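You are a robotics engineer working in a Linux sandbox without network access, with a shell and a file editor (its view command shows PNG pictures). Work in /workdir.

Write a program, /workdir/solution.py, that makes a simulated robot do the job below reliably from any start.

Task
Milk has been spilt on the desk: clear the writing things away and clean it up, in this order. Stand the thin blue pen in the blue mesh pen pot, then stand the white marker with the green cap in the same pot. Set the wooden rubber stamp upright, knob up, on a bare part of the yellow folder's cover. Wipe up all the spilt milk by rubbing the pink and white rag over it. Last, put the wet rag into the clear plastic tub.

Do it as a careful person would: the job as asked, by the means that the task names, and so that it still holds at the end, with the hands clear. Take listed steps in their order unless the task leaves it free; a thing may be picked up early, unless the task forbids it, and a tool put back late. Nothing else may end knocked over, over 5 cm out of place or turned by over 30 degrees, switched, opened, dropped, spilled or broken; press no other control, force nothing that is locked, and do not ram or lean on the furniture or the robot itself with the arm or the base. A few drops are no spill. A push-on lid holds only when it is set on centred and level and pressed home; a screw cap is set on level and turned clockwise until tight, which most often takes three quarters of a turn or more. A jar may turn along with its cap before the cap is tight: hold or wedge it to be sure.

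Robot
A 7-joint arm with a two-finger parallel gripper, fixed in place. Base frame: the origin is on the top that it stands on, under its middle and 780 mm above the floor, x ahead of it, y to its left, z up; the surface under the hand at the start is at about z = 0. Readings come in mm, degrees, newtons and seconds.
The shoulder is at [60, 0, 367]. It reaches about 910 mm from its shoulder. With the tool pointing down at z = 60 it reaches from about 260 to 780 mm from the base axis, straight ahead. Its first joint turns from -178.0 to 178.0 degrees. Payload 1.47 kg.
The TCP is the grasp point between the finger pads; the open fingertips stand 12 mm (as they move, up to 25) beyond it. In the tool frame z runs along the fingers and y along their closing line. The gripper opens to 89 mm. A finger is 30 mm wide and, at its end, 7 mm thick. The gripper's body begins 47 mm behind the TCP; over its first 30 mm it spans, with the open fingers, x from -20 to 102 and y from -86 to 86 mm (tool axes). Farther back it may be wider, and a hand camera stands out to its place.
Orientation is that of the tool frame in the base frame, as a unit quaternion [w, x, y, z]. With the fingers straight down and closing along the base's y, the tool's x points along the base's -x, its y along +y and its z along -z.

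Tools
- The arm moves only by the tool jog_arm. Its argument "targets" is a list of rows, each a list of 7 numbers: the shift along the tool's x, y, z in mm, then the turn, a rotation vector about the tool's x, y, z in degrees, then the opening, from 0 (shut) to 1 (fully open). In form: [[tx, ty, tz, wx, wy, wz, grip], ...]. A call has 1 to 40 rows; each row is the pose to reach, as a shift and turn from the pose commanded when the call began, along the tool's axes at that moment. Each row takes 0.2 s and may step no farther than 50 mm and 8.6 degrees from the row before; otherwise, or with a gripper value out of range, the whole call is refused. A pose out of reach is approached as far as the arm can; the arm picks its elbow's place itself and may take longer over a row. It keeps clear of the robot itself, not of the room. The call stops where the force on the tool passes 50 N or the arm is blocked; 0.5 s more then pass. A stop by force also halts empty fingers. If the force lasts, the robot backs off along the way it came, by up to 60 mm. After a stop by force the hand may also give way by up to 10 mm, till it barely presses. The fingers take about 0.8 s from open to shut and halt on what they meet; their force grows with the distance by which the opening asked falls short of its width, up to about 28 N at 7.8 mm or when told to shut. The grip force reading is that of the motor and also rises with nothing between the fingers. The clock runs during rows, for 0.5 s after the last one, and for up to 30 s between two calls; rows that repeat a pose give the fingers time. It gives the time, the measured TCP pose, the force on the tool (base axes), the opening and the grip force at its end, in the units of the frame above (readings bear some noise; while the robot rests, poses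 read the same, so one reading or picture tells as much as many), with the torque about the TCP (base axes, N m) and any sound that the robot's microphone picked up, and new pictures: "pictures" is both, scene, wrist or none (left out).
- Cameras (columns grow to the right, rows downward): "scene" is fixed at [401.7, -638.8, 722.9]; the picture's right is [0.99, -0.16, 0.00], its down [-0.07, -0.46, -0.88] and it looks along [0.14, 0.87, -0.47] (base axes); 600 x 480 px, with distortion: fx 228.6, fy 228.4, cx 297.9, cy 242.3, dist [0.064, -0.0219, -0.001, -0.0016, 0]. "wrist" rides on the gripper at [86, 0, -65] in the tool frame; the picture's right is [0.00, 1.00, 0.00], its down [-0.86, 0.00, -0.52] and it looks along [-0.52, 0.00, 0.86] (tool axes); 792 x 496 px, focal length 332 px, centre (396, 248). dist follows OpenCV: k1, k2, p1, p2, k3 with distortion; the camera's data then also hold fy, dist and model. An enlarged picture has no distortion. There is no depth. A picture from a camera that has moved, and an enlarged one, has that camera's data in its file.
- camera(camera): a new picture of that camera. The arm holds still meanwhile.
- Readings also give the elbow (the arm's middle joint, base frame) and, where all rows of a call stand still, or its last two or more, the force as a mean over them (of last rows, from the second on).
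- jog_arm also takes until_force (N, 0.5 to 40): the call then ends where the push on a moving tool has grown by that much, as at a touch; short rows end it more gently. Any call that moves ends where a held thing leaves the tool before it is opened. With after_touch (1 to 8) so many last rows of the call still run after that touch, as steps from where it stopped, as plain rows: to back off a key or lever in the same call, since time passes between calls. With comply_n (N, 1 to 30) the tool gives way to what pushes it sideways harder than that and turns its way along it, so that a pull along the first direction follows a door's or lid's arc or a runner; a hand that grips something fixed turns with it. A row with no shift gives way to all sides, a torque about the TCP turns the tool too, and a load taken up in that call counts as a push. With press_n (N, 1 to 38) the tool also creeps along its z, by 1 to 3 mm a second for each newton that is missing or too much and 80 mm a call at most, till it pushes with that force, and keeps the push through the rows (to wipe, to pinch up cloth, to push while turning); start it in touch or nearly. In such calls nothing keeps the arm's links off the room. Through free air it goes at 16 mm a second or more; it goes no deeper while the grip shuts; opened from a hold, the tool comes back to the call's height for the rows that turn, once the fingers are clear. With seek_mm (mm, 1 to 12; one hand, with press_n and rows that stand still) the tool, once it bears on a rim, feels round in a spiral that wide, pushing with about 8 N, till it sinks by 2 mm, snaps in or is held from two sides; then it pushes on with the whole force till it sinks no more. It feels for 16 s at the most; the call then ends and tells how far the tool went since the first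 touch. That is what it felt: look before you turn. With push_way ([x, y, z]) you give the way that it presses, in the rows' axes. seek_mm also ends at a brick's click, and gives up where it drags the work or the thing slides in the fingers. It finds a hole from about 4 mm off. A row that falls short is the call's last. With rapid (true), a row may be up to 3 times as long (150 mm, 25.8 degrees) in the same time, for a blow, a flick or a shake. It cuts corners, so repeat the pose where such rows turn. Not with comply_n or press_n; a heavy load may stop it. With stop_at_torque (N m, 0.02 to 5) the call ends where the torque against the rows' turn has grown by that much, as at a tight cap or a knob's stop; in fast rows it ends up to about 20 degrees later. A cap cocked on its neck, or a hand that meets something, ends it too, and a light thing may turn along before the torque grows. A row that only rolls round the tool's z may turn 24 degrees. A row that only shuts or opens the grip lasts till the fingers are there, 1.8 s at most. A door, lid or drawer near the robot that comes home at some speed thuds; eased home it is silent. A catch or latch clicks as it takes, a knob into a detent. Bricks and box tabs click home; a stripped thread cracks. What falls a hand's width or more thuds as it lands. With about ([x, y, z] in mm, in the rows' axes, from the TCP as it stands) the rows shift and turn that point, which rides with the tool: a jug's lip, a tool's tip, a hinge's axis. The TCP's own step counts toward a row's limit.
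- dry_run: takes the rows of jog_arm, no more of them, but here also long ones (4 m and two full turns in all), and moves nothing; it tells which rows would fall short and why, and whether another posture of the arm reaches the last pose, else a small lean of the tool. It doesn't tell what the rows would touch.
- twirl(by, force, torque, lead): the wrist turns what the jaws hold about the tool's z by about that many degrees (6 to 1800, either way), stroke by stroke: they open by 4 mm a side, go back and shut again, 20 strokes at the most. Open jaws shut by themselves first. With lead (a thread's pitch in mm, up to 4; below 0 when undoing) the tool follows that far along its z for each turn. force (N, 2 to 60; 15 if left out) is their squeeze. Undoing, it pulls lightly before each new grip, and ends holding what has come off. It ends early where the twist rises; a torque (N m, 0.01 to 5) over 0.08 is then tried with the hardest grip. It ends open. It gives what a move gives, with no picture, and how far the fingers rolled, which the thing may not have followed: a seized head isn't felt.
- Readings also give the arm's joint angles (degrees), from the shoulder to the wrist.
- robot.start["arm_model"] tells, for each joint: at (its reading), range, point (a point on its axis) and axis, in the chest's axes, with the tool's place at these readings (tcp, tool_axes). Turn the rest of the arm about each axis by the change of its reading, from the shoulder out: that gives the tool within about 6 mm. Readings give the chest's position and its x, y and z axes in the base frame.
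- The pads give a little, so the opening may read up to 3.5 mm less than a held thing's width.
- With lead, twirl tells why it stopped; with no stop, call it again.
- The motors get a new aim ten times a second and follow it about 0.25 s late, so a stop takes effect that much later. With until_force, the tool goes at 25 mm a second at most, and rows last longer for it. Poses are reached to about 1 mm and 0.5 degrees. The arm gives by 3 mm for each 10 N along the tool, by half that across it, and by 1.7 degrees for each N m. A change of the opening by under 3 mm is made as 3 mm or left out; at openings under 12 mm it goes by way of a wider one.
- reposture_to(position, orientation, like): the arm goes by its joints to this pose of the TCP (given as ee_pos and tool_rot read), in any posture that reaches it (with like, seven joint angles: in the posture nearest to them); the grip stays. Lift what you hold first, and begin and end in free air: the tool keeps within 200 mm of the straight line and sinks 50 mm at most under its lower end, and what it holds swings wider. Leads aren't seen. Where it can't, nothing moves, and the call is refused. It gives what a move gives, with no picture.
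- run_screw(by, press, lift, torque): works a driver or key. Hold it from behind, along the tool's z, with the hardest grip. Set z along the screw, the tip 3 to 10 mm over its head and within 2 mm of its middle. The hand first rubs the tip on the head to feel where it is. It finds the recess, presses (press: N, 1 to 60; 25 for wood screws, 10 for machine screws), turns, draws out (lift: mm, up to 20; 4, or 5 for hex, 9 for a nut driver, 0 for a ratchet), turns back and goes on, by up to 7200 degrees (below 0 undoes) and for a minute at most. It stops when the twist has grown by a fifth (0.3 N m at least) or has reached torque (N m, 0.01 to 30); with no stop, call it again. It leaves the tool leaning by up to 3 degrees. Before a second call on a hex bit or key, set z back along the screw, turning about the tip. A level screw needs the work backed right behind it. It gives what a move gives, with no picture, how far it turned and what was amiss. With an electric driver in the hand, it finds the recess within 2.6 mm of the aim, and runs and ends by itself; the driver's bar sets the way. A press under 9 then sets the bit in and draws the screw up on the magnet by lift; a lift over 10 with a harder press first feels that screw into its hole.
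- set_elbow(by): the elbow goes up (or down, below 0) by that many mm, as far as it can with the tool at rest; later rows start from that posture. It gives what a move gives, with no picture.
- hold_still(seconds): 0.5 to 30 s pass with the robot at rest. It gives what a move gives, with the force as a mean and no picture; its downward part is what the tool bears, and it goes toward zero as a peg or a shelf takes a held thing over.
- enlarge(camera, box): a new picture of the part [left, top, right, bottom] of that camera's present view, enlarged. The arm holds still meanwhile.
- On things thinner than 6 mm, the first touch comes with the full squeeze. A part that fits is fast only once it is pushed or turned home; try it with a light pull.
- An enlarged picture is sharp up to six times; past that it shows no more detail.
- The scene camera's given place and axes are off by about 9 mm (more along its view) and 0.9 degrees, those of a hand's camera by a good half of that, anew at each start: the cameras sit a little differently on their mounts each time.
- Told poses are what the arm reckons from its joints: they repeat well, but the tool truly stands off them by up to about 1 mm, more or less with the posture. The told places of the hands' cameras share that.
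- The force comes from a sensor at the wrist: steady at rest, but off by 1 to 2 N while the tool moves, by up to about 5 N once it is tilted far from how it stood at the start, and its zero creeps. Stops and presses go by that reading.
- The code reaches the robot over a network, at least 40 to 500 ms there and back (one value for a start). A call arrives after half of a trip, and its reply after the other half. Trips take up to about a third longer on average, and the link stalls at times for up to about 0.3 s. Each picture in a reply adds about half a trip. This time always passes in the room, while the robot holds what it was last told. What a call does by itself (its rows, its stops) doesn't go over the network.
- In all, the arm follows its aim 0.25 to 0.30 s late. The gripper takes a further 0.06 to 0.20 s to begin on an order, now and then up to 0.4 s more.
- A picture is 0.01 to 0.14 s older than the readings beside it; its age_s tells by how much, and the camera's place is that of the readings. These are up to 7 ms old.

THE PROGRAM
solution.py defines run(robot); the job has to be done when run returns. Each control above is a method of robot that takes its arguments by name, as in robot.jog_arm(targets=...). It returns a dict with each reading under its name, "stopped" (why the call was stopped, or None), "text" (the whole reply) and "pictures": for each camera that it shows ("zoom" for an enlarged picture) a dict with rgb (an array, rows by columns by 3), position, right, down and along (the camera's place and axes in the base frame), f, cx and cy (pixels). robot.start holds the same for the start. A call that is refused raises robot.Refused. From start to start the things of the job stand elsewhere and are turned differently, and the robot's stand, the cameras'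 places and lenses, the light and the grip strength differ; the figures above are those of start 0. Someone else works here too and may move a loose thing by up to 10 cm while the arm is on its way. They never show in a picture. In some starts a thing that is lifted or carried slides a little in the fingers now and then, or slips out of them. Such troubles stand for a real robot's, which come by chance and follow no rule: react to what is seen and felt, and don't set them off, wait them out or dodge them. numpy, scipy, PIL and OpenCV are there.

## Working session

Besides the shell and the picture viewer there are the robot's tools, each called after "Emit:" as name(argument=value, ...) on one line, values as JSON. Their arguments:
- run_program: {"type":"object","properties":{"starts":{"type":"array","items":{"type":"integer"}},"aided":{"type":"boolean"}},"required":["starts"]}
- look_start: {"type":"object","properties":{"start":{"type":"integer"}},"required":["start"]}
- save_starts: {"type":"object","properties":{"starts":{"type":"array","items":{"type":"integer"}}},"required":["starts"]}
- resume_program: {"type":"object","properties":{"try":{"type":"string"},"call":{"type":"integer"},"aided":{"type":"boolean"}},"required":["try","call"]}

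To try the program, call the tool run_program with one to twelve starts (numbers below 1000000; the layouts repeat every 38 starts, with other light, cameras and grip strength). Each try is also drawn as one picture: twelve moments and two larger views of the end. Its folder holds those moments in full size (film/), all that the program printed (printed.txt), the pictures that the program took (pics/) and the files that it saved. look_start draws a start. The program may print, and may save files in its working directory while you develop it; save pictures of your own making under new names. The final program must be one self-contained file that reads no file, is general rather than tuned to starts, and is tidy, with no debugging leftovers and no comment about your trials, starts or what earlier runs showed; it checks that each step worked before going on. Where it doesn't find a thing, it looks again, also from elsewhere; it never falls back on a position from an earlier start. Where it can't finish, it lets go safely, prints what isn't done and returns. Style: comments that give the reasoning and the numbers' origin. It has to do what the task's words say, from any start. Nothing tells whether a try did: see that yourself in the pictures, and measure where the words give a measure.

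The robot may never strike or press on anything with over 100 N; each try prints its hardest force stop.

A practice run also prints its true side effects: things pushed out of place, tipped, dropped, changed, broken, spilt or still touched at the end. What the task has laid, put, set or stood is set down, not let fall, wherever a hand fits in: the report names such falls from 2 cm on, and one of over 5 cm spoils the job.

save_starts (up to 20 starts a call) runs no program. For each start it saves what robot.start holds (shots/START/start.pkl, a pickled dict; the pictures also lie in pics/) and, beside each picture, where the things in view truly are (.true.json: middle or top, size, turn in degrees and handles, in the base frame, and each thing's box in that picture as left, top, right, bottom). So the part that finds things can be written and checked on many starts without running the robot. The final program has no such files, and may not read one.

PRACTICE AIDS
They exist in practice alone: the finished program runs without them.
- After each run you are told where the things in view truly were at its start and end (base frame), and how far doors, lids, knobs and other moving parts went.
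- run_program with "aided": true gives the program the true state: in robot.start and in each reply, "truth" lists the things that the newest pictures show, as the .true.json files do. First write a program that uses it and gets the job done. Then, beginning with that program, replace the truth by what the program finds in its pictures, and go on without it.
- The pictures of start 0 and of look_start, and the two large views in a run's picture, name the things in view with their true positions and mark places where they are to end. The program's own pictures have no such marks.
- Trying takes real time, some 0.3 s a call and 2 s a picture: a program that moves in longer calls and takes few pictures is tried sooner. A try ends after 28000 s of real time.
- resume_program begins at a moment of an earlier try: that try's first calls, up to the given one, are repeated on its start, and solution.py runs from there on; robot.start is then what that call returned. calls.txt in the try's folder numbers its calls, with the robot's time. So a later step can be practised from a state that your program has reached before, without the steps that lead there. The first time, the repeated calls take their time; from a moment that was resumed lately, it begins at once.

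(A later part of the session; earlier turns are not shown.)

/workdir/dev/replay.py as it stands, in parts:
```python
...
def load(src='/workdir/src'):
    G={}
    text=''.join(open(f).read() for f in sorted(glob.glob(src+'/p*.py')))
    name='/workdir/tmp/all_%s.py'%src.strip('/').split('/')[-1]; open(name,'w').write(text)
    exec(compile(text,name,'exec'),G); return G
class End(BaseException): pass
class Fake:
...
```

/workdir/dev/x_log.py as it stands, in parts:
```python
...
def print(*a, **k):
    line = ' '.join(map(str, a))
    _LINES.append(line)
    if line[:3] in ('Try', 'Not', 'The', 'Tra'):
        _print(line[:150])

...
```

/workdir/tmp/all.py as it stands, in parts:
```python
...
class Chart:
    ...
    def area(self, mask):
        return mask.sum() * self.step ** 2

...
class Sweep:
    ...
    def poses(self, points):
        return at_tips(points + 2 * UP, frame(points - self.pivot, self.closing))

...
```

View /workdir/runs/021_start240/film.png

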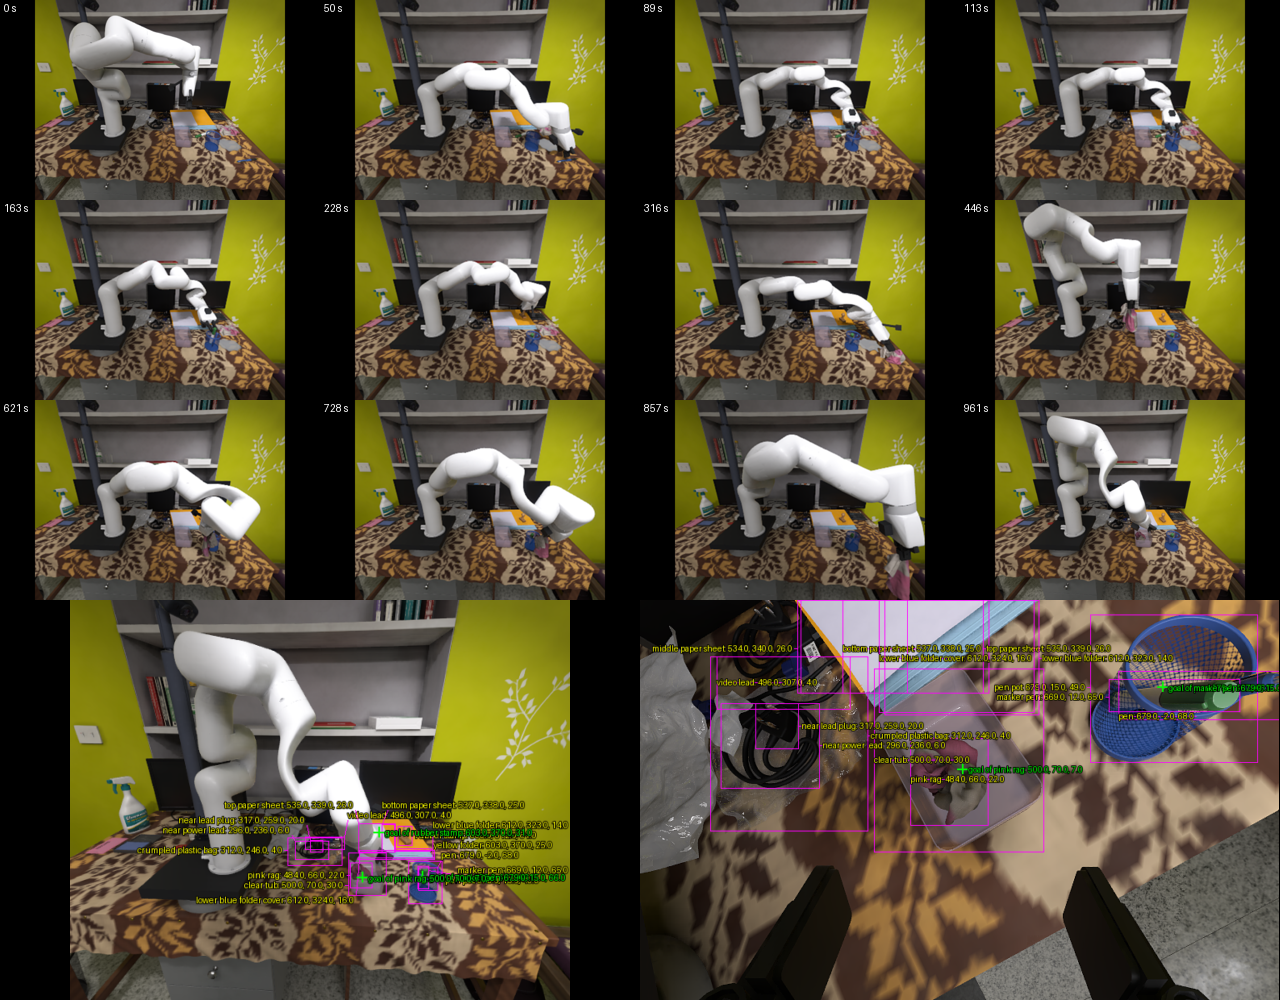

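```bash
cd /workdir; grep -n -E "^==|milk|strokes|Trying|Traceback" runs/021_start240/log.txt | cut -c1-220 | sed -n 1,70p; cat dev/replay.py; cat dev/t_wipe.py
```

```text
2:== survey 
30:      milk [801.7  48.    0. ] 11950 rag [862.5 216.4   0. ] 18244
31:== take pen 
32:== choose_grip pen 
54:== put  pot
100:== take marker 
101:== choose_grip marker 
123:== put  pot
167:== take stamp 
168:== choose_grip stamp 
190:== put  folder
239:      milk seen 3 views [([803.0, 49.0], 11893), ([808.0, 144.0], 81)]
240:== pinch_rag 
255:== rub 
267:      strokes 67 hub [796.3  50.4   0. ] tilt 30 az -40 closing -120 joints [  8.  67.  -0.  69. -45.  32.  76.] drawn in 77
278:      strokes 65 hub [796.3  50.4   0. ] tilt 30 az -40 closing -120 joints [  8.  67.  -0.  69. -45.  32.  76.] drawn in 78
294:      milk seen 3 views [([726.0, 51.0], 275), ([700.0, 129.0], 156)]
295:== rub 
307:      strokes 35 hub [766.3  65.4   0. ] tilt 22 az -80 closing -30 joints [ 22.  81. -25.  41.   3.  62. -47.] drawn in 61
314:      strokes 41 hub [766.3  65.4   0. ] tilt 22 az -80 closing -30 joints [ 22.  81. -25.  41.   3.  62. -47.] drawn in 54
329:      milk seen 3 views []
330:== rub 
331:Trying again: there is no place to bring the rag down
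332:== recover 
335:== survey rag
389:      milk [799.1  50.    0. ] 12606 rag [862.5 216.4   0. ] 18244
402:      milk seen 3 views []
403:== rub 
404:Trying again: there is no place to bring the rag down
405:== recover 
408:== survey rag
430:      milk [799.1  50.    0. ] 12606 rag [862.5 216.4   0. ] 18244
438:      milk seen 3 views []
439:== rub 
440:Trying again: there is no place to bring the rag down
441:== recover 
444:== survey rag
498:      milk [799.1  50.    0. ] 12606 rag [862.5 216.4   0. ] 18244
511:      milk seen 3 views []
512:== rub 
513:Trying again: there is no place to bring the rag down
514:== recover 
517:== survey rag
539:      milk [799.1  50.    0. ] 12606 rag [862.5 216.4   0. ] 18244
547:      milk seen 3 views []
548:== rub 
549:Trying again: there is no place to bring the rag down
550:== recover 
553:== survey rag
607:      milk [799.1  50.    0. ] 12606 rag [862.5 216.4   0. ] 18244
620:      milk seen 3 views []
621:== rub 
622:Trying again: there is no place to bring the rag down
623:== recover 
626:== survey rag
648:      milk [799.1  50.    0. ] 12606 rag [862.5 216.4   0. ] 18244
656:      milk seen 3 views []
657:== rub 
658:Trying again: there is no place to bring the rag down
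659:== recover 
662:== survey rag
716:      milk [799.1  50.    0. ] 12606 rag [862.5 216.4   0. ] 18244
729:      milk seen 3 views []
730:== rub 
731:Trying again: there is no place to bring the rag down
732:== recover 
735:== survey rag
757:      milk [799.1  50.    0. ] 12606 rag [862.5 216.4   0. ] 18244
758:== stow_rag 
777:Not done: wipe up the milk; put the rag into the tub
# replays a logged run against given sources; hooks may be added by the caller
import glob,pickle,sys,cv2,numpy as np
def load(src='/workdir/src'):
    G={}
    text=''.join(open(f).read() for f in sorted(glob.glob(src+'/p*.py')))
    name='/workdir/tmp/all_%s.py'%src.strip('/').split('/')[-1]; open(name,'w').write(text)
    exec(compile(text,name,'exec'),G); return G
class End(BaseException): pass
class Fake:
    class Refused(Exception): pass
    def __init__(s,prefix):
        s.L=pickle.load(open(sorted(glob.glob(f'/workdir/runs/{prefix}'))[-1]+'/log.pkl','rb')); s.i=0; s.n=0; s.truth={}
        s.start=s.dec(s.L[0][2])
    def dec(s,r):
        r=dict(r); r['pictures']={k:dict(p,rgb=cv2.imdecode(p['rgb'],1)) for k,p in r['pictures'].items()}
        for t in r.get('truth') or []: s.truth[t['name']]=t
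        return r
    def __getattr__(s,name):
        def call(**kw):
            s.i+=1
            if s.i>=len(s.L) or s.L[s.i][0]!=name: raise End(f'diverged at {s.i} {name}')
            r=s.L[s.i][2]
            if isinstance(r,str): raise s.Refused(r)
            s.n+=1
            return s.dec(r)
        return call
# plan the wiping on layouts, with the poses that t_plan (SHORT=1) saved
import sys; sys.path.insert(0,'dev')
from t_plan import *
for i in map(int,sys.argv[1:]) if len(sys.argv)>1 else range(38):
    S=scene_of(layout(i)); P=pickle.load(open(f'tmp/poses{i}.pkl','rb'))
    for th in RIGID: S.poses[th]=Pose(*P[th.name])
    C=S.chart; D=turn(UP,bearing(S.room.rot[:,0])-6); mid=S.room.pos+D@[197,-323,0]
    S.milk=(length(C.points-mid)<75)&(length(level(C.points-S.poses[POT].pos))>50); wet=S.milk.copy(); near=np.array([0,-10,0,90,0,60,0.]); line=f'{i:2d} r{length(mid):.0f} pot{length(mid-S.poses[POT].pos):.0f} '; t0=time.time()
    for k in range(4):
        try:
            W=Sweep(S,C.grown(wet,10),near); land,q=W.landing(wet); crossed=True; worst=99; line+='| '
            pose=W.poses(land); q=tracked(q,between(shifted(pose,185*UP),pose,np.linspace(0,1,9)))[-1]; last=land
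            for ang in bearing(W.hub)+np.array([0,90]):
                path=W.strokes(ang); crossed=crossed&C.swept(path,18)
                fine=np.vstack([np.linspace(a,b,2+int(length(b-a)/20))[1:] for a,b in zip([last,*path],path)]); last=path[-1]
                Q=tracked(q,W.poses(fine)); q=Q[-1]; worst=min(worst,link_gap(S.solids(),Q,W.poses(fine)).min(),hand_gap(S.solids(),W.poses(fine),0.).min())
            lean=W.hub-W.pivot; done=(crossed&wet).sum()>0.2*wet.sum(); wet=C.opened(wet&~crossed,3); near=q
            line+=f't{angle_between(lean,-UP):.0f} land{length(land-mid):.0f} gap{worst:.0f} dq{np.abs(q-W.joints).max():.0f} left{C.area(wet):.0f} '
            if not wet.any() or not done: break
        except Trouble as e: line+=str(e); break
    print(line,f'{time.time()-t0:.0f}s',flush=True)
```

```bash
cd /workdir; cat src/p7_eyes.py
```

```text
# ----------------------------------------------------------------------------------
# Looking
# ----------------------------------------------------------------------------------

# Eye, target and the picture's top for a survey, from the robot's base along the folder's
# sides. Together they show each part of the desk from three sides or more.
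SURVEY = [((560, 130, 560), (600, 170, 0), 20), ((690, 70, 430), (760, 70, 0), 0),
          ((585, -170, 400), (600, -60, 0), 90), ((540, 60, 400), (510, 10, 0), 0),
          ((480, -130, 400), (330, -35, 0), 0), ((460, 60, 390), (250, -5, 0), 0)]


class Eyes:
    """Takes pictures with both cameras, and keeps the scene up to date by them."""

    def __init__(self, robot, arm):
        self.robot, self.arm = robot, arm
        self.fixed = robot.camera(camera="scene")["pictures"]["scene"]
        self.errors = dict.fromkeys(("wrist", "scene"), (np.zeros(6), np.zeros(2)))
        self.calibrated = set()
        self.scene = None

    def solids(self):
        if self.scene is None:      # until the desk is known, stay above the screen's height
            return STAND + [lambda p: p[..., 2] - 310]
        return self.scene.solids()

    def view(self, picture, camera):
        arm, tool, load = self.arm, self.arm.pose, []
        robot = finger_outlines(tool, arm.width)
        if camera == "scene":
            robot += arm_outlines(tool, arm.joints)
        if arm.limp:      # once it is bunched up, it also stands out along the fingers
            load = [tool.pos + fingertip(0) * tool.rot[:, 2] + np.vstack([RAG.hull, -RAG.hull @ tool.rot.T])]
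        elif len(arm.load):
            load = [outline_round(carried(tool, arm.load) + [0, 0, 0, 3])]
        view = View(picture, robot, load)
        view.correct(*self.errors[camera])
        return view

    def snap(self):
        return self.view(self.robot.camera(camera="wrist")["pictures"]["wrist"], "wrist")

    def watch(self, point, width):
        """The fixed camera's enlarged view of so many mm round a point, or of the nearest part."""
        whole = View(self.fixed)
        local = (point - whole.place) @ whole.axes
        slope = local[:2] / max(local[2], 150)
        middle = whole.middle + whole.focal * slope * (1 + self.fixed["dist"][0] * min(slope @ slope, 1))
        size = np.array(whole.rgb.shape[1::-1], float)
        half = size / 2 * np.clip(whole.focal * width / max(local[2], 150) / size[0], 1 / 6, 0.9)
        middle = np.clip(middle, half + 1, size - half - 1)
        box = np.round([*(middle - half), *(middle + half)]).astype(int).tolist()
        return self.view(self.robot.enlarge(camera="scene", box=box)["pictures"]["zoom"], "scene")

    def watched(self, point, width=460):
        """A list with that view, provided that the fixed camera has been set right."""
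        return [self.watch(point, width)] if "scene" in self.calibrated else []

    def blocking(self, plan, rise):
        """How far (0 to 1) the arm hides what is under the hand from the fixed camera."""
        sight = [rod(np.array(self.fixed["position"]), plan.pose.pos * [1, 1, 0.4], 0)]
        tool, links = forward([plan.joints])
        return np.mean([ramp(min(gap(sight, links - drop, LINK_RADII),
                                 gap_at(sight, shifted(tool, -drop), BODY_SPHERES)), 35, -15)
                        for drop in (0, rise * UP)])

    def in_plain_view(self, options, rise):
        """The best of the plans, counting it against them if they block the fixed camera."""
        return min(options[:300], key=lambda plan: plan.cost + 4 * self.blocking(plan, rise))

    def look(self, poses, cost):
        """A list with the view from the best of these poses; empty if none can be reached."""
        arm, solids = self.arm, self.solids()
        cost = cost + tightness(arm.clearance(poses, solids), 40, 15)
        for option in rank(cost, [poses], solids, arm.joints)[:3]:
            if arm.travel(option.joints, solids):
                return [self.snap()]
        return []

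    def look_from(self, eye, target, top):
        """Looks from about there; the eye may give way outward or upward, the picture may turn."""
        out, up, roll = combinations([0, 50], [0, 50], [0, -15, 15, -30, 30, -60, 60])
        eyes = eye + np.outer(out, unit(level(eye))) + np.outer(up, UP)
        return self.look(viewpoints(eyes, target, heading(top + roll)),
                         (out + up) / 30 + (roll / 17) ** 2)

    def look_at(self, target, count=3, distance=290):
        """Steep, close views of a point, from places at least 120 mm apart."""
        azimuth, tilt, top = combinations(np.arange(0.0, 360, 30), [10.0, 22.0, 34.0],
                                          np.arange(0.0, 360, 30))
        eyes = target - distance * leaning(azimuth, tilt)
        poses, cost, views = viewpoints(eyes, target, heading(top)), ((tilt - 20) / 16) ** 2, []
        for _ in range(count):
            views += self.look(poses, cost)
            for view in views[-1:]:
                cost = np.where(length(eyes - view.place) < 120, np.inf, cost)
        return views

    def look_for_milk(self):
        """Where milk shows in views from three sides.

        The hand points beside and below the spill, so that neither fingers nor rag hide it.
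        """
        scene, views = self.scene, []
        points = scene.chart.points[scene.chart.grown(scene.milk, 25)][::25]
        target = points.mean(0)
        azimuth, tilt, past = combinations(np.arange(0.0, 360, 15), [34.0, 42.0], [60, -60])
        eyes = target - 410 * leaning(azimuth, tilt)
        poses = viewpoints(eyes, eyes + leaning(azimuth + past, tilt - 15), heading(azimuth + past))
        hidden = ~np.array([scene.in_sight(eye, points) for eye in eyes])
        cost = 15 * hidden.mean(1)
        for _ in range(2):
            views += self.look(poses, cost)
            for view in views[-1:]:
                cost = cost + 30 * (hidden & ~scene.in_sight(view.place, points)).mean(1)
                cost[length(eyes - view.place) < 130] = np.inf
        return scene.milk_seen(views + self.watched(target, 400))

    def find_folder(self):
        """Looks ahead, then to either side, from high up, until the whole folder has been seen."""
        here, plane = self.arm.pose, Pose(25 * UP, np.eye(3))      # the cover's mean height
        self.arm.go(Pose(at_height(here.pos, max(here.pos[2], 450)), here.rot))
        for azimuth in (0.0, 50.0, -50.0):
            views = self.look_from(480 * heading(azimuth) + 620 * UP, 540 * heading(azimuth), azimuth)
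            yellow = yellow_area(views, plane) if views else []
            if len(yellow) > 200 and folder_outline(views, plane) is None:
                toward = bearing(yellow.mean(0))
                views += self.look_from(470 * heading(toward - 15) + 600 * UP,
                                        600 * heading(toward), toward)
            folder = folder_outline(views, plane) if views else None
            if folder is not None:
                return folder
        raise Trouble("the yellow folder is nowhere to be seen")

    def survey(self, held):
        """Looks the whole desk over and finds everything on it anew."""
        self.scene = scene = self.scene or Scene(self.find_folder())
        axes, views, fixed = scene.room.rot, [], []
        for number, (eye, target, top) in enumerate(SURVEY):
            views += self.look_from(axes @ eye, axes @ target, bearing(axes[:, 0]) + top)
            if number % 2:
                fixed.append(self.watch(axes @ [540, 20, 0], 800))
        if len(views) < 3:
            raise Trouble("the desk can't be looked over")
        self.calibrate(views, fixed, Chart(axes @ [520, 0, 0], 480, 1.5))
        scene.survey = views
        stamped = STAMP in scene.poses and scene.inside_cover(scene.poses[STAMP].pos) > 0
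        if not stamped or scene.cover_has_moved(views):      # the stamp would leave a hole in the map
            scene.map_cover(views)
        if scene.milk is None:
            scene.map_top(views)
            scene.map_milk(views)
        if held is not RAG:
            scene.map_rag(views)
        scene.lost = [thing for thing in RIGID if thing is not held and not self.locate(thing)]
        scene.earlier = {thing: fixed for thing in RIGID if thing is not held}

    def calibrate(self, views, fixed, chart):
        """The wrist camera is set right by its own views, the fixed one by the wrist camera's."""
        if "wrist" not in self.calibrated:
            mount, agreeing = calibrate(views, itertools.combinations(views, 2), chart, [5, 0.5])
            self.set_right("wrist", views, mount, colour_cast(views, self.scene.poses[FOLDER]), agreeing)
        if "scene" not in self.calibrated:
            for _ in range(2):      # it starts far off, and finds more matches the second time
                mount, agreeing = calibrate(fixed, itertools.product(fixed, views), chart, [10, 0.9])
            spots = chart.points[::8, ::8].reshape(-1, 3)
            cloth = spots[overlay(views, "cloth", spots) > 0.9]
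            self.set_right("scene", fixed, mount, cast_between(fixed, views, cloth), agreeing)

    def set_right(self, camera, views, mount, cast, agreeing):
        self.errors[camera] = mount, cast
        for view in views:
            view.correct(mount, cast)
        if agreeing > 100:      # good views give several hundred
            self.calibrated.add(camera)

    def locate(self, thing):
        """Seeks a thing in the survey, and from close by where its fit is weak; tells if it is found.

        One that isn't found may only be hidden, so its earlier place is still kept clear.
        """
        scene = self.scene
        if scene.in_pot(thing):      # it stays there unless it shows elsewhere; another may hide it
            scene.search(thing, scene.survey)
            return True
        earlier = scene.poses.get(thing)
        for _ in range(2):
            best = scene.best_fit(thing, scene.survey)
            if best.pose is None:
                break
            scene.note(thing, best.pose)
            if best.score > thing.sure + 0.1:
                return True
            closer = self.look_at(at_height(best.pose.pos, 30))
            scene.survey += closer
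            if closer and scene.search(thing, closer):
                return True
            if earlier is None:
                del scene.poses[thing]
            else:
                scene.note(thing, earlier)
        return False
```

```bash
cd /workdir; cat dev/endpics.py; sed -n 239,335p runs/021_start240/log.txt | cut -c1-190; python dev/endpics.py '021_*'
```

```text
# for each run: top view of the milk area from the first and from the last survey
import sys; sys.path.insert(0,'dev')
from lib import *
import re
ims=[];names=[]
for run in sorted(sum([glob.glob('runs/'+a) for a in sys.argv[1:]],[])):
    pre=run[5:]; L=runlog(pre); view=logcal(L,pre); txt=open(run+'/log.txt').read()
    c=np.array([*map(float,re.search(r'milk \[\s*(\S+)\s+(\S+)',txt).groups()),0])
    ch=Chart(c,130,0.8)
    cams=[i for i,e in enumerate(L) if e[0]=='camera' and e[1]['camera']=='wrist']
    def best(idx):
        V=[view(i) for i in idx]; V=[v for v in V if v.sample(v.clear,ch.points).mean()>.9]
        v=min(V,key=lambda v:length(v.place-c)+3*length(level(v.place-c)))
        return v.sample(v.rgb,ch.points)[::-1]
    last=int(re.findall(r'== survey[^\n]*\n(?:\s+TRUTH[^\n]*\n)*\s+(\d+)',txt)[-1])
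    ims+= [best(cams[:8]),best([i for i in cams if i>=last])]; names+=[pre+' before',pre+' after']
mont([np.ascontiguousarray(i[...,::-1]) for i in ims],6,'/workdir/tmp/b.png',names)
      milk seen 3 views [([803.0, 49.0], 11893), ([808.0, 144.0], 81)]
== pinch_rag 
  195 t287 jog_arm 1  [604.8 238.6 196.6] F[ 1.6 -0.9 -0.1] w69.6  
  196 t290 repostu   [835.2 212.6 185.4] F[ 1.1 -0.4  0.4] w69.6  
  197 dry_run 
  198 camera 
  199 enlarge 
  200 t295 jog_arm 3 {'until_force': 5} [835.6 214.1  85.7] F[ 1.2 -0.5  0.2] w69.6  
  201 camera 
  202 enlarge 
  203 t296 jog_arm 1 {'until_force': 5} [835.5 213.1  85.5] F[ 1.4 -0.6 -0.1] w69.6  
  204 t299 jog_arm 2 {'until_force': 12} [835.2 214.1  30.4] F[ 1.1 -0.5  0.1] w69.6  
  205 camera 
  206 enlarge 
  207 t302 jog_arm 1  [835.4 213.8  30.6] F[ 1.1 -0.6  0.2] w3.2  
  208 t305 jog_arm 11  [835.5 213.8 214.7] F[ 1.  -0.5 -0.4] w3.2  
== rub 
  209 t311 repostu   [858.6 -42.5 215.6] F[ 0.8 -1.9  0.2] w2.9  
  210 camera 
  211 enlarge 
  212 t315 jog_arm 13  [859.9 -41.9  69.3] F[ 1.1 -1.8  0. ] w2.9  
  213 t316 hold_st  {'seconds': 0.5} [859.6 -41.7  69.2] F[ 0.6 -1.8  0.1] w2.9  
  214 t318 jog_arm 7 {'until_force': 5} [859.6 -43.   36.3] F[ 0.6 -1.5  0.3] w2.9  
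  215 t320 jog_arm 7 {'until_force': 3.5} [859.9 -42.4  31.9] F[ 0.  -1.6  3.1] w2.9  
  216 t321 hold_st  {'seconds': 0.5} [859.9 -42.4  31.9] F[ 0.2 -1.7  2.9] w2.9  
  217 t322 jog_arm 1  [859.9 -42.4  31.9] F[-0.1 -1.6  3. ] w2.9  
  218 camera 
  219 enlarge 
      strokes 67 hub [796.3  50.4   0. ] tilt 30 az -40 closing -120 joints [  8.  67.  -0.  69. -45.  32.  76.] drawn in 77
  220 dry_run 
  221 t329 jog_arm 26 {'press_n': np.float64(6.1), 'push_way': [-0.6776503896955615, -0.13896675690914823, 0.7221344679625857]} [787.1  56.5  30.8] F[-1.1 -0.9  6.1] w2.9  
  222 dry_run 
  223 t334 jog_arm 19 {'press_n': np.float64(6.1), 'push_way': [-0.49884868010289457, -0.07889912839339677, 0.8630903324092807]} [789.6  63.3  30.2] F[-1.8 -3.1  7.2] w2.9  
  224 dry_run 
  225 t338 jog_arm 20 {'press_n': np.float64(6.1), 'push_way': [-0.4907065798814201, -0.06322125238709421, 0.8690282651949166]} [831.7 106.5  30.2] F[-1.3 -1.8  4.6] w2.9  
  226 dry_run 
  227 t343 jog_arm 18 {'press_n': np.float64(6.1), 'push_way': [-0.5290681440842416, 0.07246444980639917, 0.8454796286307034]} [788.1  61.9  30.2] F[0.5 1.6 5.9] w2.9  
  228 camera 
  229 enlarge 
      strokes 65 hub [796.3  50.4   0. ] tilt 30 az -40 closing -120 joints [  8.  67.  -0.  69. -45.  32.  76.] drawn in 78
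  230 dry_run 
  231 t348 jog_arm 21 {'press_n': np.float64(6.1), 'push_way': [-0.4926109457769477, -0.06107778325374302, 0.8681036576893049]} [827.9  85.8  30.1] F[ 1.4 -4.   5.6] w2.9  
  232 dry_run 
  233 t354 jog_arm 21 {'press_n': np.float64(6.1), 'push_way': [-0.5344326672945146, 0.029168941116249847, 0.8447075807654547]} [786.5 138.8  30.3] F[ 1.1 -2.5  3.1] w2.9  
  234 dry_run 
  235 t358 jog_arm 21 {'press_n': np.float64(6.1), 'push_way': [-0.4088644054584015, 0.10318753210618581, 0.9067426488077989]} [784.   64.9  30.1] F[-0.9  1.1  5.3] w2.9  
  236 dry_run 
  237 t362 jog_arm 11 {'press_n': np.float64(6.1), 'push_way': [-0.4760805717582849, -0.06198581404255789, 0.8772143683568951]} [786.4  57.   30.2] F[-2.4 -0.5  7.2] w2.9  
  238 t364 jog_arm 11  [786.7  56.3 211.1] F[ 1.2 -1.4 -0.5] w2.9  
  239 t367 repostu   [783.2 295.1 233.7] F[ 1.3 -1.7  0.2] w2.9  
  240 camera 
  241 t368 repostu   [714.1 246.1 318.6] F[ 0.8 -1.7 -0.2] w2.9  
  242 t370 repostu   [602.  190.5 234.1] F[-0.3 -1.3  0. ] w2.9  
  243 camera 
  244 enlarge 
      milk seen 3 views [([726.0, 51.0], 275), ([700.0, 129.0], 156)]
== rub 
  245 t379 repostu   [764.3 144.4 213.5] F[-0.1 -0.3 -0.3] w2.9  
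  246 camera 
  247 enlarge 
  248 t383 jog_arm 13  [764.9 145.1  67.9] F[ 0.4 -0.1  0.2] w2.9  
  249 t384 hold_st  {'seconds': 0.5} [764.1 145.3  67. ] F[ 0.5 -0.3  0.3] w2.9  
  250 t386 jog_arm 7 {'until_force': 5} [765.  145.1  36.4] F[0.6 0.4 2.7] w2.9  
  251 t388 jog_arm 9 {'until_force': 3.5} [765.8 145.5  34.8] F[ 0.4 -0.6  3. ] w2.9 stopped in row 7: the force on the tool changed by as much as was asked; the commanded pos 
  252 t389 hold_st  {'seconds': 0.5} [765.1 145.1  35. ] F[1.1 0.1 2.5] w2.9  
  253 t390 jog_arm 1  [765.1 145.1  35. ] F[ 0.8 -0.1  2.6] w2.9  
  254 camera 
  255 enlarge 
      strokes 35 hub [766.3  65.4   0. ] tilt 22 az -80 closing -30 joints [ 22.  81. -25.  41.   3.  62. -47.] drawn in 61
  256 dry_run 
  257 t396 jog_arm 22 {'press_n': np.float64(6.3), 'push_way': [0.12223638732505708, -0.1499690791593534, 0.9811052649485753]} [752.2  50.8  31.5] F[ 2.  -1.1  5.4] w2.9  
  258 dry_run 
  259 t401 jog_arm 21 {'press_n': np.float64(6.3), 'push_way': [0.3612592386096697, -0.2222981594221578, 0.9055800852694819]} [763.   76.7  30.5] F[-2.6  1.7  9.6] w2.9  
  260 camera 
  261 enlarge 
      strokes 41 hub [766.3  65.4   0. ] tilt 22 az -80 closing -30 joints [ 22.  81. -25.  41.   3.  62. -47.] drawn in 54
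  262 dry_run 
  263 t407 jog_arm 20 {'press_n': np.float64(6.3), 'push_way': [0.290500000999642, -0.21960338198924775, 0.931334582219565]} [745.2  73.5  30.8] F[-0.1  1.3  5.7] w2.9  
  264 dry_run 
  265 t411 jog_arm 19 {'press_n': np.float64(6.3), 'push_way': [0.3267525338893016, -0.187651231288798, 0.9262935803473539]} [740.5  67.8  30.9] F[-1.4  1.6  7.2] w2.9  
  266 dry_run 
  267 t414 jog_arm 12 {'press_n': np.float64(6.3), 'push_way': [0.34003941616062583, -0.17815104192719017, 0.9233825868606128]} [764.5  73.5  30.5] F[-1.7  0.8  6.3] w2.9  
  268 t417 jog_arm 11  [764.1  72.4 211.4] F[ 0.1 -1.  -0.7] w2.9  
  269 t420 repostu   [794.2 -18.6 301.5] F[ 1.5  0.1 -0.9] w2.9  
  270 t421 repostu   [ 768.3 -177.3  233.9] F[ 2.  -0.3 -0.4] w2.9  
  271 camera 
  272 t423 repostu   [770.3  50.  318.8] F[ 2.  -0.7 -0.7] w2.9  
  273 t426 repostu   [605.  218.9 234.4] F[ 2.2 -0.9 -0.5] w2.9  
  274 camera 
  275 enlarge 
      milk seen 3 views []
== rub 
Trying again: there is no place to bring the rag down
== recover 
  276 dry_run 
  277 t432 jog_arm 4  [604.7 219.  289.5] F[ 1.6 -0.6 -0.7] w2.9  
== survey rag
```

```bash
cd /workdir; cat src/p5_scene.py
```

```text
# ----------------------------------------------------------------------------------
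# What is known of the desk
# ----------------------------------------------------------------------------------

def onto(plane, points):
    """The points, moved up or down into the x-y plane of a pose."""
    return points - UP * dot(points - plane.pos, plane.rot[:, 2]) / plane.rot[2, 2]


def yellow_area(views, plane):
    """The points of the plane that the largest yellow patch covers."""
    chart = Chart(np.array([400.0, 0.0, 0.0]), 900, 4.0)
    points = onto(plane, chart.points)
    return np.vstack([points[patch] for patch in patches(overlay(views, "yellow", points) > 0.5)[:1]]
                     + [np.zeros((0, 3))])


def folder_outline(views, plane):
    """The folder's pose in a plane, from the oblong round its yellow; None unless all of it shows."""
    points = yellow_area(views, plane)
    if len(points) < 500:
        return None
    middle, sides, angle = cv2.minAreaRect(points[:, :2].astype(np.float32))
    if np.any(np.abs(np.sort(sides)[::-1] / 2 - FOLDER.half) > 20):
        return None
    centre, along = onto(plane, at_height(middle, 0)), heading(angle + 90 * (sides[0] < sides[1]))
    return Pose(centre, frame(plane.rot[:, 2], np.cross(UP, along * np.sign(along @ centre))))


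def cover_plane(views, folder):
    """The plane in which all views show the yellow's outline at the same place."""
    grid = np.stack(combinations(range(-190, 191, 3), range(-140, 141, 3), 0), -1)
    points = folder.pos + grid @ folder.rot.T
    yellows = [blur(view.colour("yellow"), 1.5) for view in views]
    seen = np.array([view.sample(blur(view.clear, 4), points) > 0.99 for view in views])

    def plane(terms):
        return Pose(at_height(folder.pos, terms[0]), frame([*terms[1:] / 100, 1], folder.rot[:, 1]))

    def discord(terms):
        shown = seen * [v.sample(y, onto(plane(terms), points)) for v, y in zip(views, yellows)]
        return (seen * (shown - shown.sum(0) / np.maximum(seen.sum(0), 1)) ** 2).sum()

    simplex = [folder.pos[2], 0, 0] + np.vstack([np.zeros(3), 8 * np.eye(3)])
    return plane(optimize.minimize(discord, simplex[0], method="Nelder-Mead", options={
        "initial_simplex": simplex, "xatol": 0.2, "fatol": 1.0}).x)


def colour_cast(views, folder):
    """The (red, yellow) of the white paper on the folder, where it isn't overexposed."""
    points = apply(folder.rot, np.stack(combinations(*[range(-110, 111, 6)] * 2, 0), -1)) + folder.pos
    samples = []
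    for view in views:
        logs = view.sample(view.logs, points)[view.sample(view.clear, points) > 0.99]
        samples.append(logs[(length(logs[:, :2]) < 0.25) & (logs[:, 2] > 4) & (logs[:, 2] < 5.45)])
    samples = np.vstack(samples)
    return np.median(samples[:, :2], 0) if len(samples) > 30 else np.zeros(2)


class Scene:
    """The latest pose of each rigid thing, and the areas that paper, rag and milk cover."""

    def __init__(self, folder):
        self.poses = {FOLDER: folder}
        self.room = Pose(level(folder.pos), turn(UP, bearing(folder.rot[:, 0])))
        self.chart = Chart(self.in_room(-80, -200), 560, 2.5)
        self.survey, self.lost = [], []      # the latest survey's views, and what they didn't show
        self.earlier = {}                    # the fixed camera's views of each thing where it is
        self.bare = self.top = self.rag = self.milk = self.wettable = None
        # Behind the folders stand a computer and a screen, 300 mm high. On the robot's side
        # of them lie plugs and leads up to 62 mm high, on the other side a keyboard.
        self.fixtures = STAND + [
            block(self.in_room(-100, 400), self.room.rot, np.array([700, 305, 330])),
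            block(self.in_room(-440, -10), self.room.rot, np.array([255, 150, 62])),
            block(self.in_room(290, 50), self.room.rot, np.array([105, 75, 32]))]
        local = (self.chart.points - self.room.pos) @ self.room.rot
        self.in_range = (np.abs(local[..., :2] - [-100, -210]) < [460, 340]).all(-1) \
            & (gap(self.fixtures, self.chart.points[..., None, :] + 20 * UP, 0) > 0)

    def in_room(self, x, y, z=0.0):
        """A point given from the folder's middle, along its long side and across."""
        return self.room.pos + self.room.rot @ [x, y, z]

    def solids(self, *without):
        return self.fixtures + [thing.solid(pose) for thing, pose in self.poses.items()
                                if thing not in without]

    def on_cover(self, points):
        return onto(self.poses[FOLDER], points)

    def inside_cover(self, points):
        folder = self.poses[FOLDER]
        return -outside(np.abs((self.on_cover(points) - folder.pos) @ folder.rot[:, :2]) - FOLDER.half)

    def bare_room(self, points):
        """How far the points lie from the paper and from the cover's edge."""
        return lookup(self.bare, self.chart.cell(points))

    def free_spots(self, wet):
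        """Places all over the desk, and how far each lies from its edge, the wet and all things."""
        room = self.chart.depth(self.top if wet is None else self.top & ~wet)[::6, ::6]
        spots = self.chart.points[::6, ::6][room > 0]
        return spots, np.minimum(room[room > 0], gap(self.solids(), spots[:, None] + 10 * UP, 0))

    def ground(self, thing):
        """The height of what a thing lies on."""
        spheres = carried(self.poses[thing], thing.spheres)
        return max((spheres[:, 2] - spheres[:, 3]).min(), 0.0)

    def in_pot(self, stick):
        """Whether the stick's foot is on the pot's floor and its head stands out of the mouth."""
        if not isinstance(stick, Stick) or stick not in self.poses or POT not in self.poses:
            return False
        (foot, head), pot = stick.ends(self.poses[stick]), self.poses[POT].pos
        if foot[2] > 25 or head[2] < POT.height:
            return False
        at_rim = foot + (head - foot) * (POT.height - foot[2]) / (head[2] - foot[2])
        return max(length(level(foot - pot)), length(level(at_rim - pot))) < POT.radius + 4

    def on_bare_cover(self, stamp):
        """Whether the stamp stands upright with all its sole on the yellow."""
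        pose = self.poses[stamp]
        corners = pose.pos + np.stack(combinations([-1, 1], [-1, 1], 0), -1) * stamp.half @ pose.rot.T
        return pose.rot[2, 2] > 0.95 and (self.bare_room(corners) > 0).all()

    # Finding. One view tells only how a thing has slid about; several tell its height too.

    def prepare(self, thing, views):
        for view in views:
            if thing is STAMP and "raised wood" not in view.maps:
                view.mark_raised_wood(self.survey)

    def best_fit(self, thing, views):
        return max(self.fits(thing, views), key=lambda each: each.score, default=Fit(None, 0.0))

    def search(self, thing, views):
        """Notes the thing's best fit in these views, if it is good enough; tells whether it is."""
        best = self.best_fit(thing, views)
        if best.score > thing.sure:
            self.note(thing, best.pose)
        return best.score > thing.sure

    def has_moved(self, thing, close, fixed):
        """Whether the hand's views miss a thing, or the fixed camera's show it changed.

        Shadows and glare change up to a quarter of its contrast, a shift by 6 mm over 0.4 of it.
        """
        if thing is FOLDER:
            return self.cover_has_moved(close + fixed)
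        if self.in_pot(thing):
            return False
        pose, earlier = pick(self.poses[thing], None), self.earlier.get(thing, [])
        self.prepare(thing, close + fixed + earlier)
        if earlier and any(change_since(thing, pose, view, earlier) > 0.35 for view in fixed):
            return True
        return any(share_in_view(thing, pose, view) > 0.8 and score(thing, pose, [view]) < 0.25 * thing.sure
                   for view in close)

    def follow_pot(self, views, fixed):
        """Finds the pot again at a glance; of all the things, only it shows clearly enough for that."""
        self.earlier[POT] = fixed
        return self.search(POT, views)

    def note(self, thing, pose):
        """What stands in the pot moves with it."""
        if thing is POT:
            for stick in filter(self.in_pot, (PEN, MARKER)):
                self.poses[stick] = shifted(self.poses[stick], pose.pos - self.poses[POT].pos)
        self.poses[thing] = pose

    def seeds(self, thing, views, colour, height, size, count):
        """Likely places of a coloured part. Between surveys, things move by 100 mm at most."""
        allowed = self.chart.grown(self.top, 15) & self.in_range
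        if thing in self.poses and views is not self.survey:
            allowed = allowed & (length(level(self.chart.points - self.poses[thing].pos)) < 180)
        values = np.zeros(allowed.shape, np.float32)
        values[allowed] = overlay(views, colour, self.chart.points[allowed] + height * UP)
        return peaks(self.chart, values, size, count) + height * UP

    def fits(self, thing, views):
        """The best fit for each way in which the thing may rest."""
        starts = [pick(self.poses[thing], None)] if thing in self.poses else []
        if thing is POT:
            starts.append(spread(self.seeds(POT, views, "blue", 0, 70, 5), np.eye(3)[None]))
        elif thing is TUB:
            starts.append(spread(self.seeds(TUB, views, "lilac", 0, 110, 4), yaws(15, 180)))
        elif thing is STAMP:
            starts += self.stamp_starts(views)
        else:
            starts.append(spread(self.seeds(thing, views, thing.colour, thing.radius, 20, 25),
                                 yaws(10) @ turn([0, 1, 0], 90.0), thing.coloured))
        fits = [fit(thing, poses, views, SLIDING) for poses in starts if len(poses.pos)]
        # An unusual way of resting has to earn its place by a clearly better score.
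        if thing is STAMP:
            return [Fit(pose, value - 0.1 * (pose.rot[2, 2] < 0.5)) for pose, value in fits]
        if isinstance(thing, Stick) and not any(each.score > 0.7 for each in fits):
            if len(views) > 1:
                fits += [Fit(pose, value - 0.06) for pose, value in self.propped_fits(thing, views)]
            if len(views) > 2 and POT in self.poses:
                fits.append(fit_in_pot(thing, self.poses[POT], views))
        return fits

    def stamp_starts(self, views):
        """Upright or on its side, on the desk or on the cover."""
        self.prepare(STAMP, views)
        folder, starts = self.poses[FOLDER], []
        lying = yaws(15) @ turn([1, 0, 0], 90.0)
        for rots, height in ((yaws(30, 180), STAMP.knob), (lying, STAMP.radius)):
            knobs = self.seeds(STAMP, views, "raised wood", height, 28, 12)
            starts.append(spread(knobs[self.inside_cover(knobs) < 0], rots, STAMP.knob))
            knobs = self.seeds(STAMP, views, "raised wood", height + folder.pos[2], 28, 12)
            knobs = self.on_cover(knobs[self.inside_cover(knobs) > 0]) + height * UP
            starts.append(spread(knobs, folder.rot @ rots, STAMP.knob))
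        return starts

    def propped_fits(self, stick, views):
        """A fit for a stick that lies on top of something, if there is one."""
        points = np.vstack([self.seeds(stick, views, stick.colour, z, 20, 10) for z in (20, 40)])
        pitches = turn([0, 1, 0], np.array([70.0, 90.0, 110.0]))
        starts = spread(points, (yaws(15)[:, None] @ pitches).reshape(-1, 3, 3), stick.coloured)
        fits = [fit(stick, starts, views, FLOATING, 2)] if len(points) else []
        return [each for each in fits if stick.ends(each.pose)[0][2] > -6]

    def map_cover(self, views):
        """Fits the cover's slope, and maps how much bare room there is round each spot of it."""
        found = folder_outline(views, cover_plane(views, self.poses[FOLDER]))
        if found is None:
            raise Trouble("the yellow folder can't be made out")
        self.poses[FOLDER] = found
        yellow = overlay(views, "yellow", self.on_cover(self.chart.points)) > 0.5
        self.bare = self.chart.depth(self.chart.closed(yellow, 5)).astype(np.float32)

    def cover_has_moved(self, views):
        """Whether the yellow is gone from a fifth of where it lay bare; low views can't tell."""
        views = [view for view in views if view.place[2] > 250]
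        points = self.on_cover(self.chart.points[self.bare > 5])
        seen = sum(view.sample(view.clear, points) for view in views) > 0.99
        return np.mean(seen & (overlay(views, "yellow", points) < 0.3)) > 0.2

    def map_top(self, views):
        """The desk's top is where all views show its cloth; what hangs over the edge shows in few."""
        chart = self.chart
        seen = sum(view.sample(view.clear, chart.points) for view in views) > 1.5
        cloth = (overlay(views, "cloth", chart.points) > 0.85) & seen & self.in_range
        self.top = chart.hull(chart.opened(cloth, 20) | (self.inside_cover(chart.points) > -20))

    def map_milk(self, views):
        """The spill is a smooth white patch with desk cloth all round it."""
        chart = self.chart
        white = overlay(views, "white", chart.points) > 0.5
        cloth = (overlay(views, "cloth", chart.points) > 0.5) & self.in_range
        smooth = overlay(views, "smooth", chart.points) > 0.5
        # Opening by 14 mm removes the marker's barrel and the flat parts of the rag.
        for core in patches(chart.opened(white & smooth, 14)):
            patch = chart.grown(core, 25) & white
            around = chart.grown(patch, 18) & ~chart.grown(patch, 6)
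            if (cloth & (self.inside_cover(chart.points) < 0))[around].mean() > 0.6:
                self.milk = patch
                # Milk may creep or be pushed onto the cloth round it, but what is pale now is no milk.
                self.wettable = chart.grown(patch, 70) & chart.grown(self.top, -5) \
                    & chart.closed(cloth | patch, 12)
                return

    def in_sight(self, eye, points):
        """Whether nothing stands between the points on the desk and the eye."""
        rays = points[:, None] + unit(eye - points)[:, None] * np.arange(0.0, 280, 6)[:, None]
        return gap(self.solids(), rays, 0) > 4

    def milk_seen(self, views):
        """The milk that the views agree on; the wet cloth's glare shows in one view at a time."""
        points, milk = self.chart.points[self.wettable], np.zeros_like(self.wettable)
        seen = [view.sample(view.clear, points) * self.in_sight(view.place, points) for view in views]
        milky = [view.sample(view.colour("milky"), points) for view in views]
        milk[self.wettable] = np.multiply(seen, milky).sum(0) / np.maximum(np.sum(seen, 0), 1) > 0.6
        return self.chart.opened(milk, 2.5)

    def rag_area(self, views, height):
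        """The pink and white patch with the most pink, as it shows at a height; or None."""
        chart = self.chart
        points = chart.points + height * UP
        pink = overlay(views, "pink", points) * self.in_range
        white = overlay(views, "ivory", points) * (chart.grown(pink > 0.25, 45) & self.top)
        if self.milk is not None:
            white[chart.grown(self.milk, 4)] = 0
        whole = chart.opened(chart.closed(pink + white > 0.4, 7), 8)
        rag = max(patches(whole), key=lambda patch: pink[patch].sum(), default=whole)
        return rag if chart.area(pink * rag) > 150 else None

    def map_rag(self, views):
        self.rag = self.rag_area(views, 10)      # about the height of its folds

    def rag_has_moved(self, views):
        """Whether the desk's cloth now shows where the rag lay."""
        return overlay(views, "cloth", self.chart.points[self.rag] + 10 * UP).mean() > 0.4

    def rag_in_tub(self, views):
        """Whether the rag shows in the tub, and neither beside it nor over its rim."""
        beyond = TUB.beyond_rim(self.poses[TUB], self.chart.points) > 6
        areas = [rag for rag in (self.rag_area(views, z) for z in (15, 45)) if rag is not None]
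        return bool(areas) and all(self.chart.area(rag & beyond) < 250 for rag in areas)
```

View /workdir/tmp/b.png

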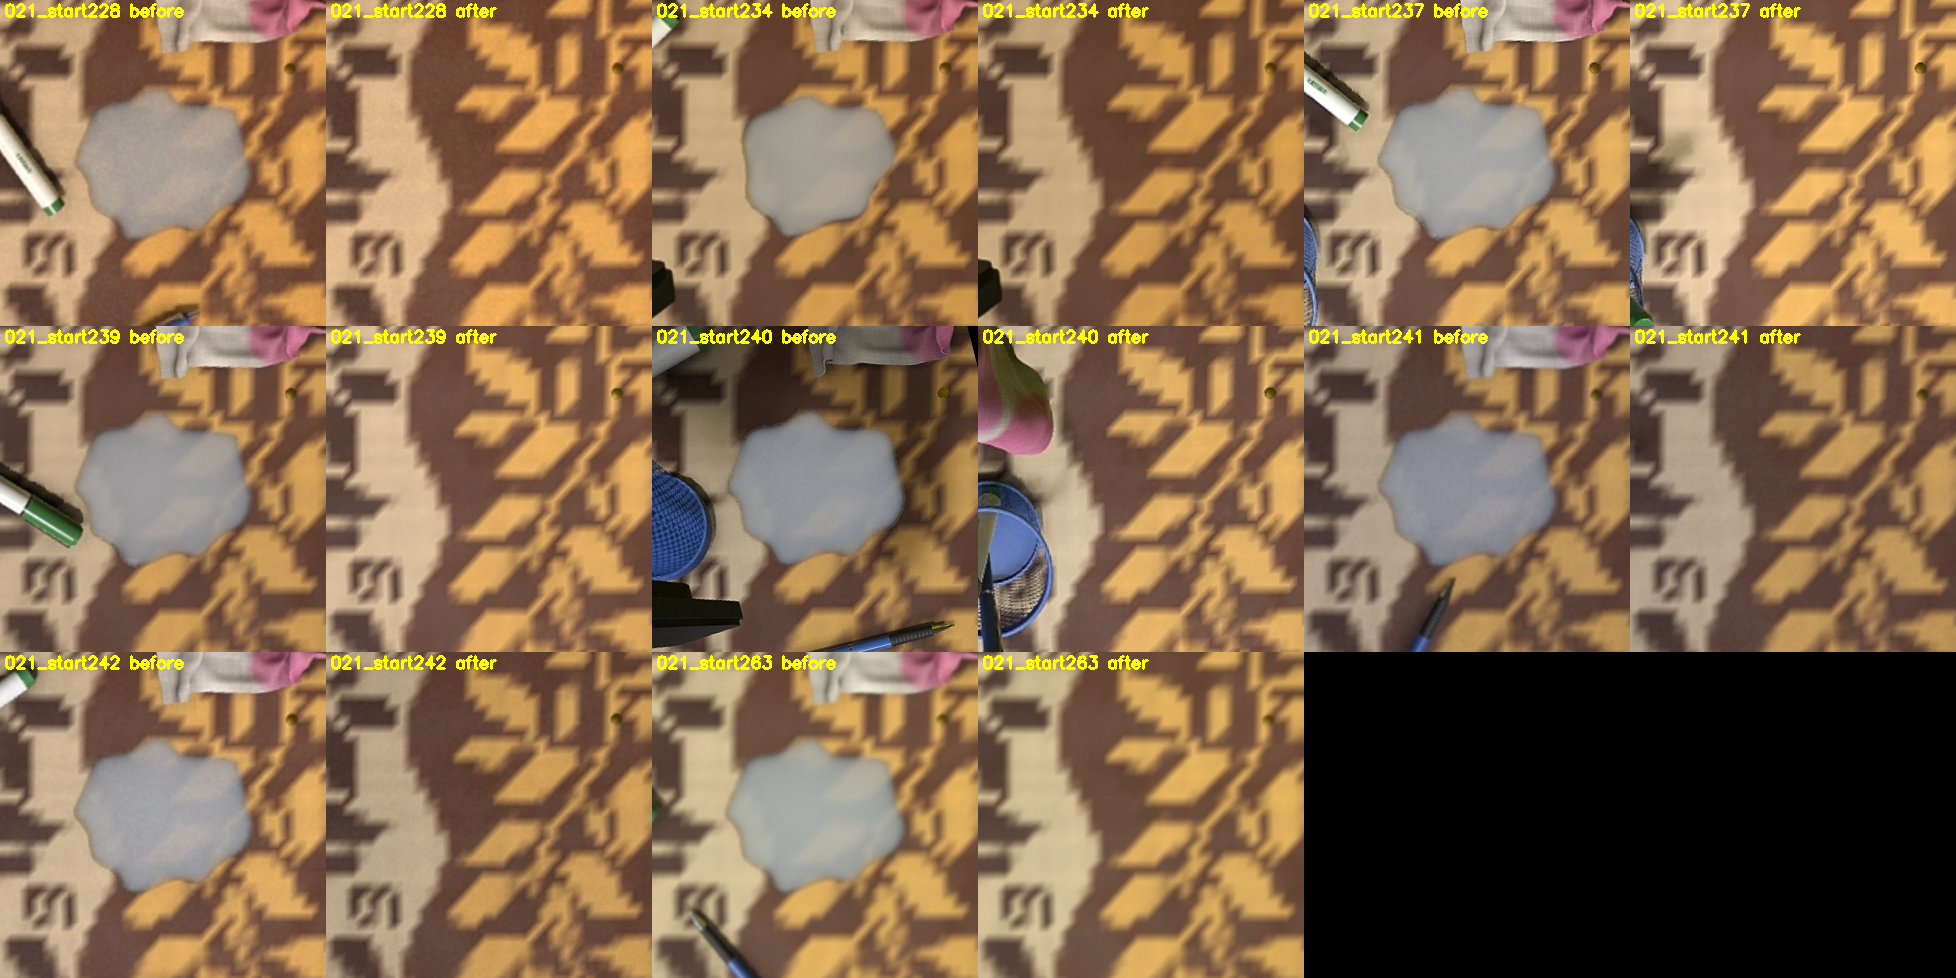

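```bash
cd /workdir; cat > dev/r240.py <<'E'
import sys; sys.path.insert(0,'dev')
import replay, numpy as np, cv2, pickle, time
np.set_printoptions(precision=1,suppress=True,linewidth=200)
G=replay.load(sys.argv[2] if len(sys.argv)>2 else '/workdir/src')
fake=replay.Fake(sys.argv[1])
rub=G['Job'].rub; states=[]
def spy(self,wet):
    S=self.scene; C=S.chart
    print('rub',self.rubs,[(C.points[p].mean(0)[:2].round().tolist(),int(C.area(p))) for p in G['patches'](wet)])
    states.append(dict(wet=wet.copy(),milk=S.milk.copy(),top=S.top,room=tuple(S.room),poses={t.name:tuple(p) for t,p in S.poses.items()},joints=self.arm.joints,rubbed=self.rubbed))
    pickle.dump(states,open('tmp/rubstates.pkl','wb'))
    if len(states)==3: raise replay.End('enough')
    return rub(self,wet)
G['Job'].rub=spy
try: G['run'](fake)
except replay.End as e: print(e)
E
time python dev/r240.py 021_start240; sed -n 1,403p src/p1_geometry.py | grep -n -E "^def |^class |^[A-Z_]+ ?=" 
```

```text
rub 1 [([802.0, 49.0], 12018), ([808.0, 144.0], 81)]
rub 2 [([761.0, 30.0], 3087), ([700.0, 129.0], 156)]
rub 3 [([722.0, 47.0], 81)]
enough
20:class Trouble(Exception):
28:UP = np.array([0.0, 0.0, 1.0])
32:def length(v):
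36:def unit(v):
41:def dot(a, b):
45:def level(v):
50:def at_height(point, z):
54:def heading(degrees):
59:def bearing(v):
63:def turn(axis, degrees):
70:def angle_about(a, b, axis):
74:def angle_between(a, b):
78:def frame(z, y):
85:def apply(rot, v):
89:def combinations(*choices):
94:def pick(poses, index):
98:def shifted(pose, by):
102:def compose(a, b):
106:def invert(pose):
111:def between(a, b, shares):
118:def outside(excess):
123:def block(centre, axes, half):
127:def drum(centre, radius, top):
132:def wall(outline, top):
137:def rod(a, b, radius):
148:SHOULDER = np.array([60.0, 0.0, 367.0])
149:UPPER_ARM = np.array([52.5, 0.0, 293.0])     # shoulder to elbow
150:FOREARM = np.array([77.5, 0.0, -342.5])      # elbow to wrist
152:JOINT_LOW = np.array([-175, -116, -175, -3, -175, -95, -175.0])
153:JOINT_HIGH = np.array([175, 118, 175, 181, 175, 178, 175.0])
154:FULL_OPENING = 88.8
157:def forward(joints):
175:LINK_RADII = np.array([48, 48, 48, 48, 55, 65, 90.0])
178:def inverse(poses, side, swivel):
220:def tracked(joints, poses):
239:def strain(joints):
254:CAMERA_PLACE = np.array([86.0, 0.0, -65.0])
255:CAMERA_AXES = frame([-0.517, 0.0, 0.856], np.array([-0.856, 0.0, -0.517]))
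257:CAMERA_AIM = unit([-math.sin(math.radians(23)), 0.0, math.cos(math.radians(23))])
260:def fingertip(opening):
265:def tip_corners(opening):
270:def tip_drop(rot, opening):
275:def finger_spheres(opening):
287:BODY_SPHERES = np.array(
296:def finger_outlines(tool, opening):
305:def carried(pose, spheres):
310:def outline_round(spheres):
316:def arm_outlines(tool, joints):
324:def gap(solids, centres, radii):
329:def gap_at(solids, poses, spheres):
335:def desk(p):
339:def hand_gap(solids, poses, opening):
345:def link_gap(solids, postures, poses, elbow=27):
356:def tightness(clearance, wanted=14.0, least=0.0):
362:def best_postures(stations, solids, near, swing, forfeit):
391:def rank(cost, stations, solids, near, swing=170, forfeit=np.inf, shortlist=250):
real	1m4.870s
user	1m2.212s
sys	0m2.015s
```

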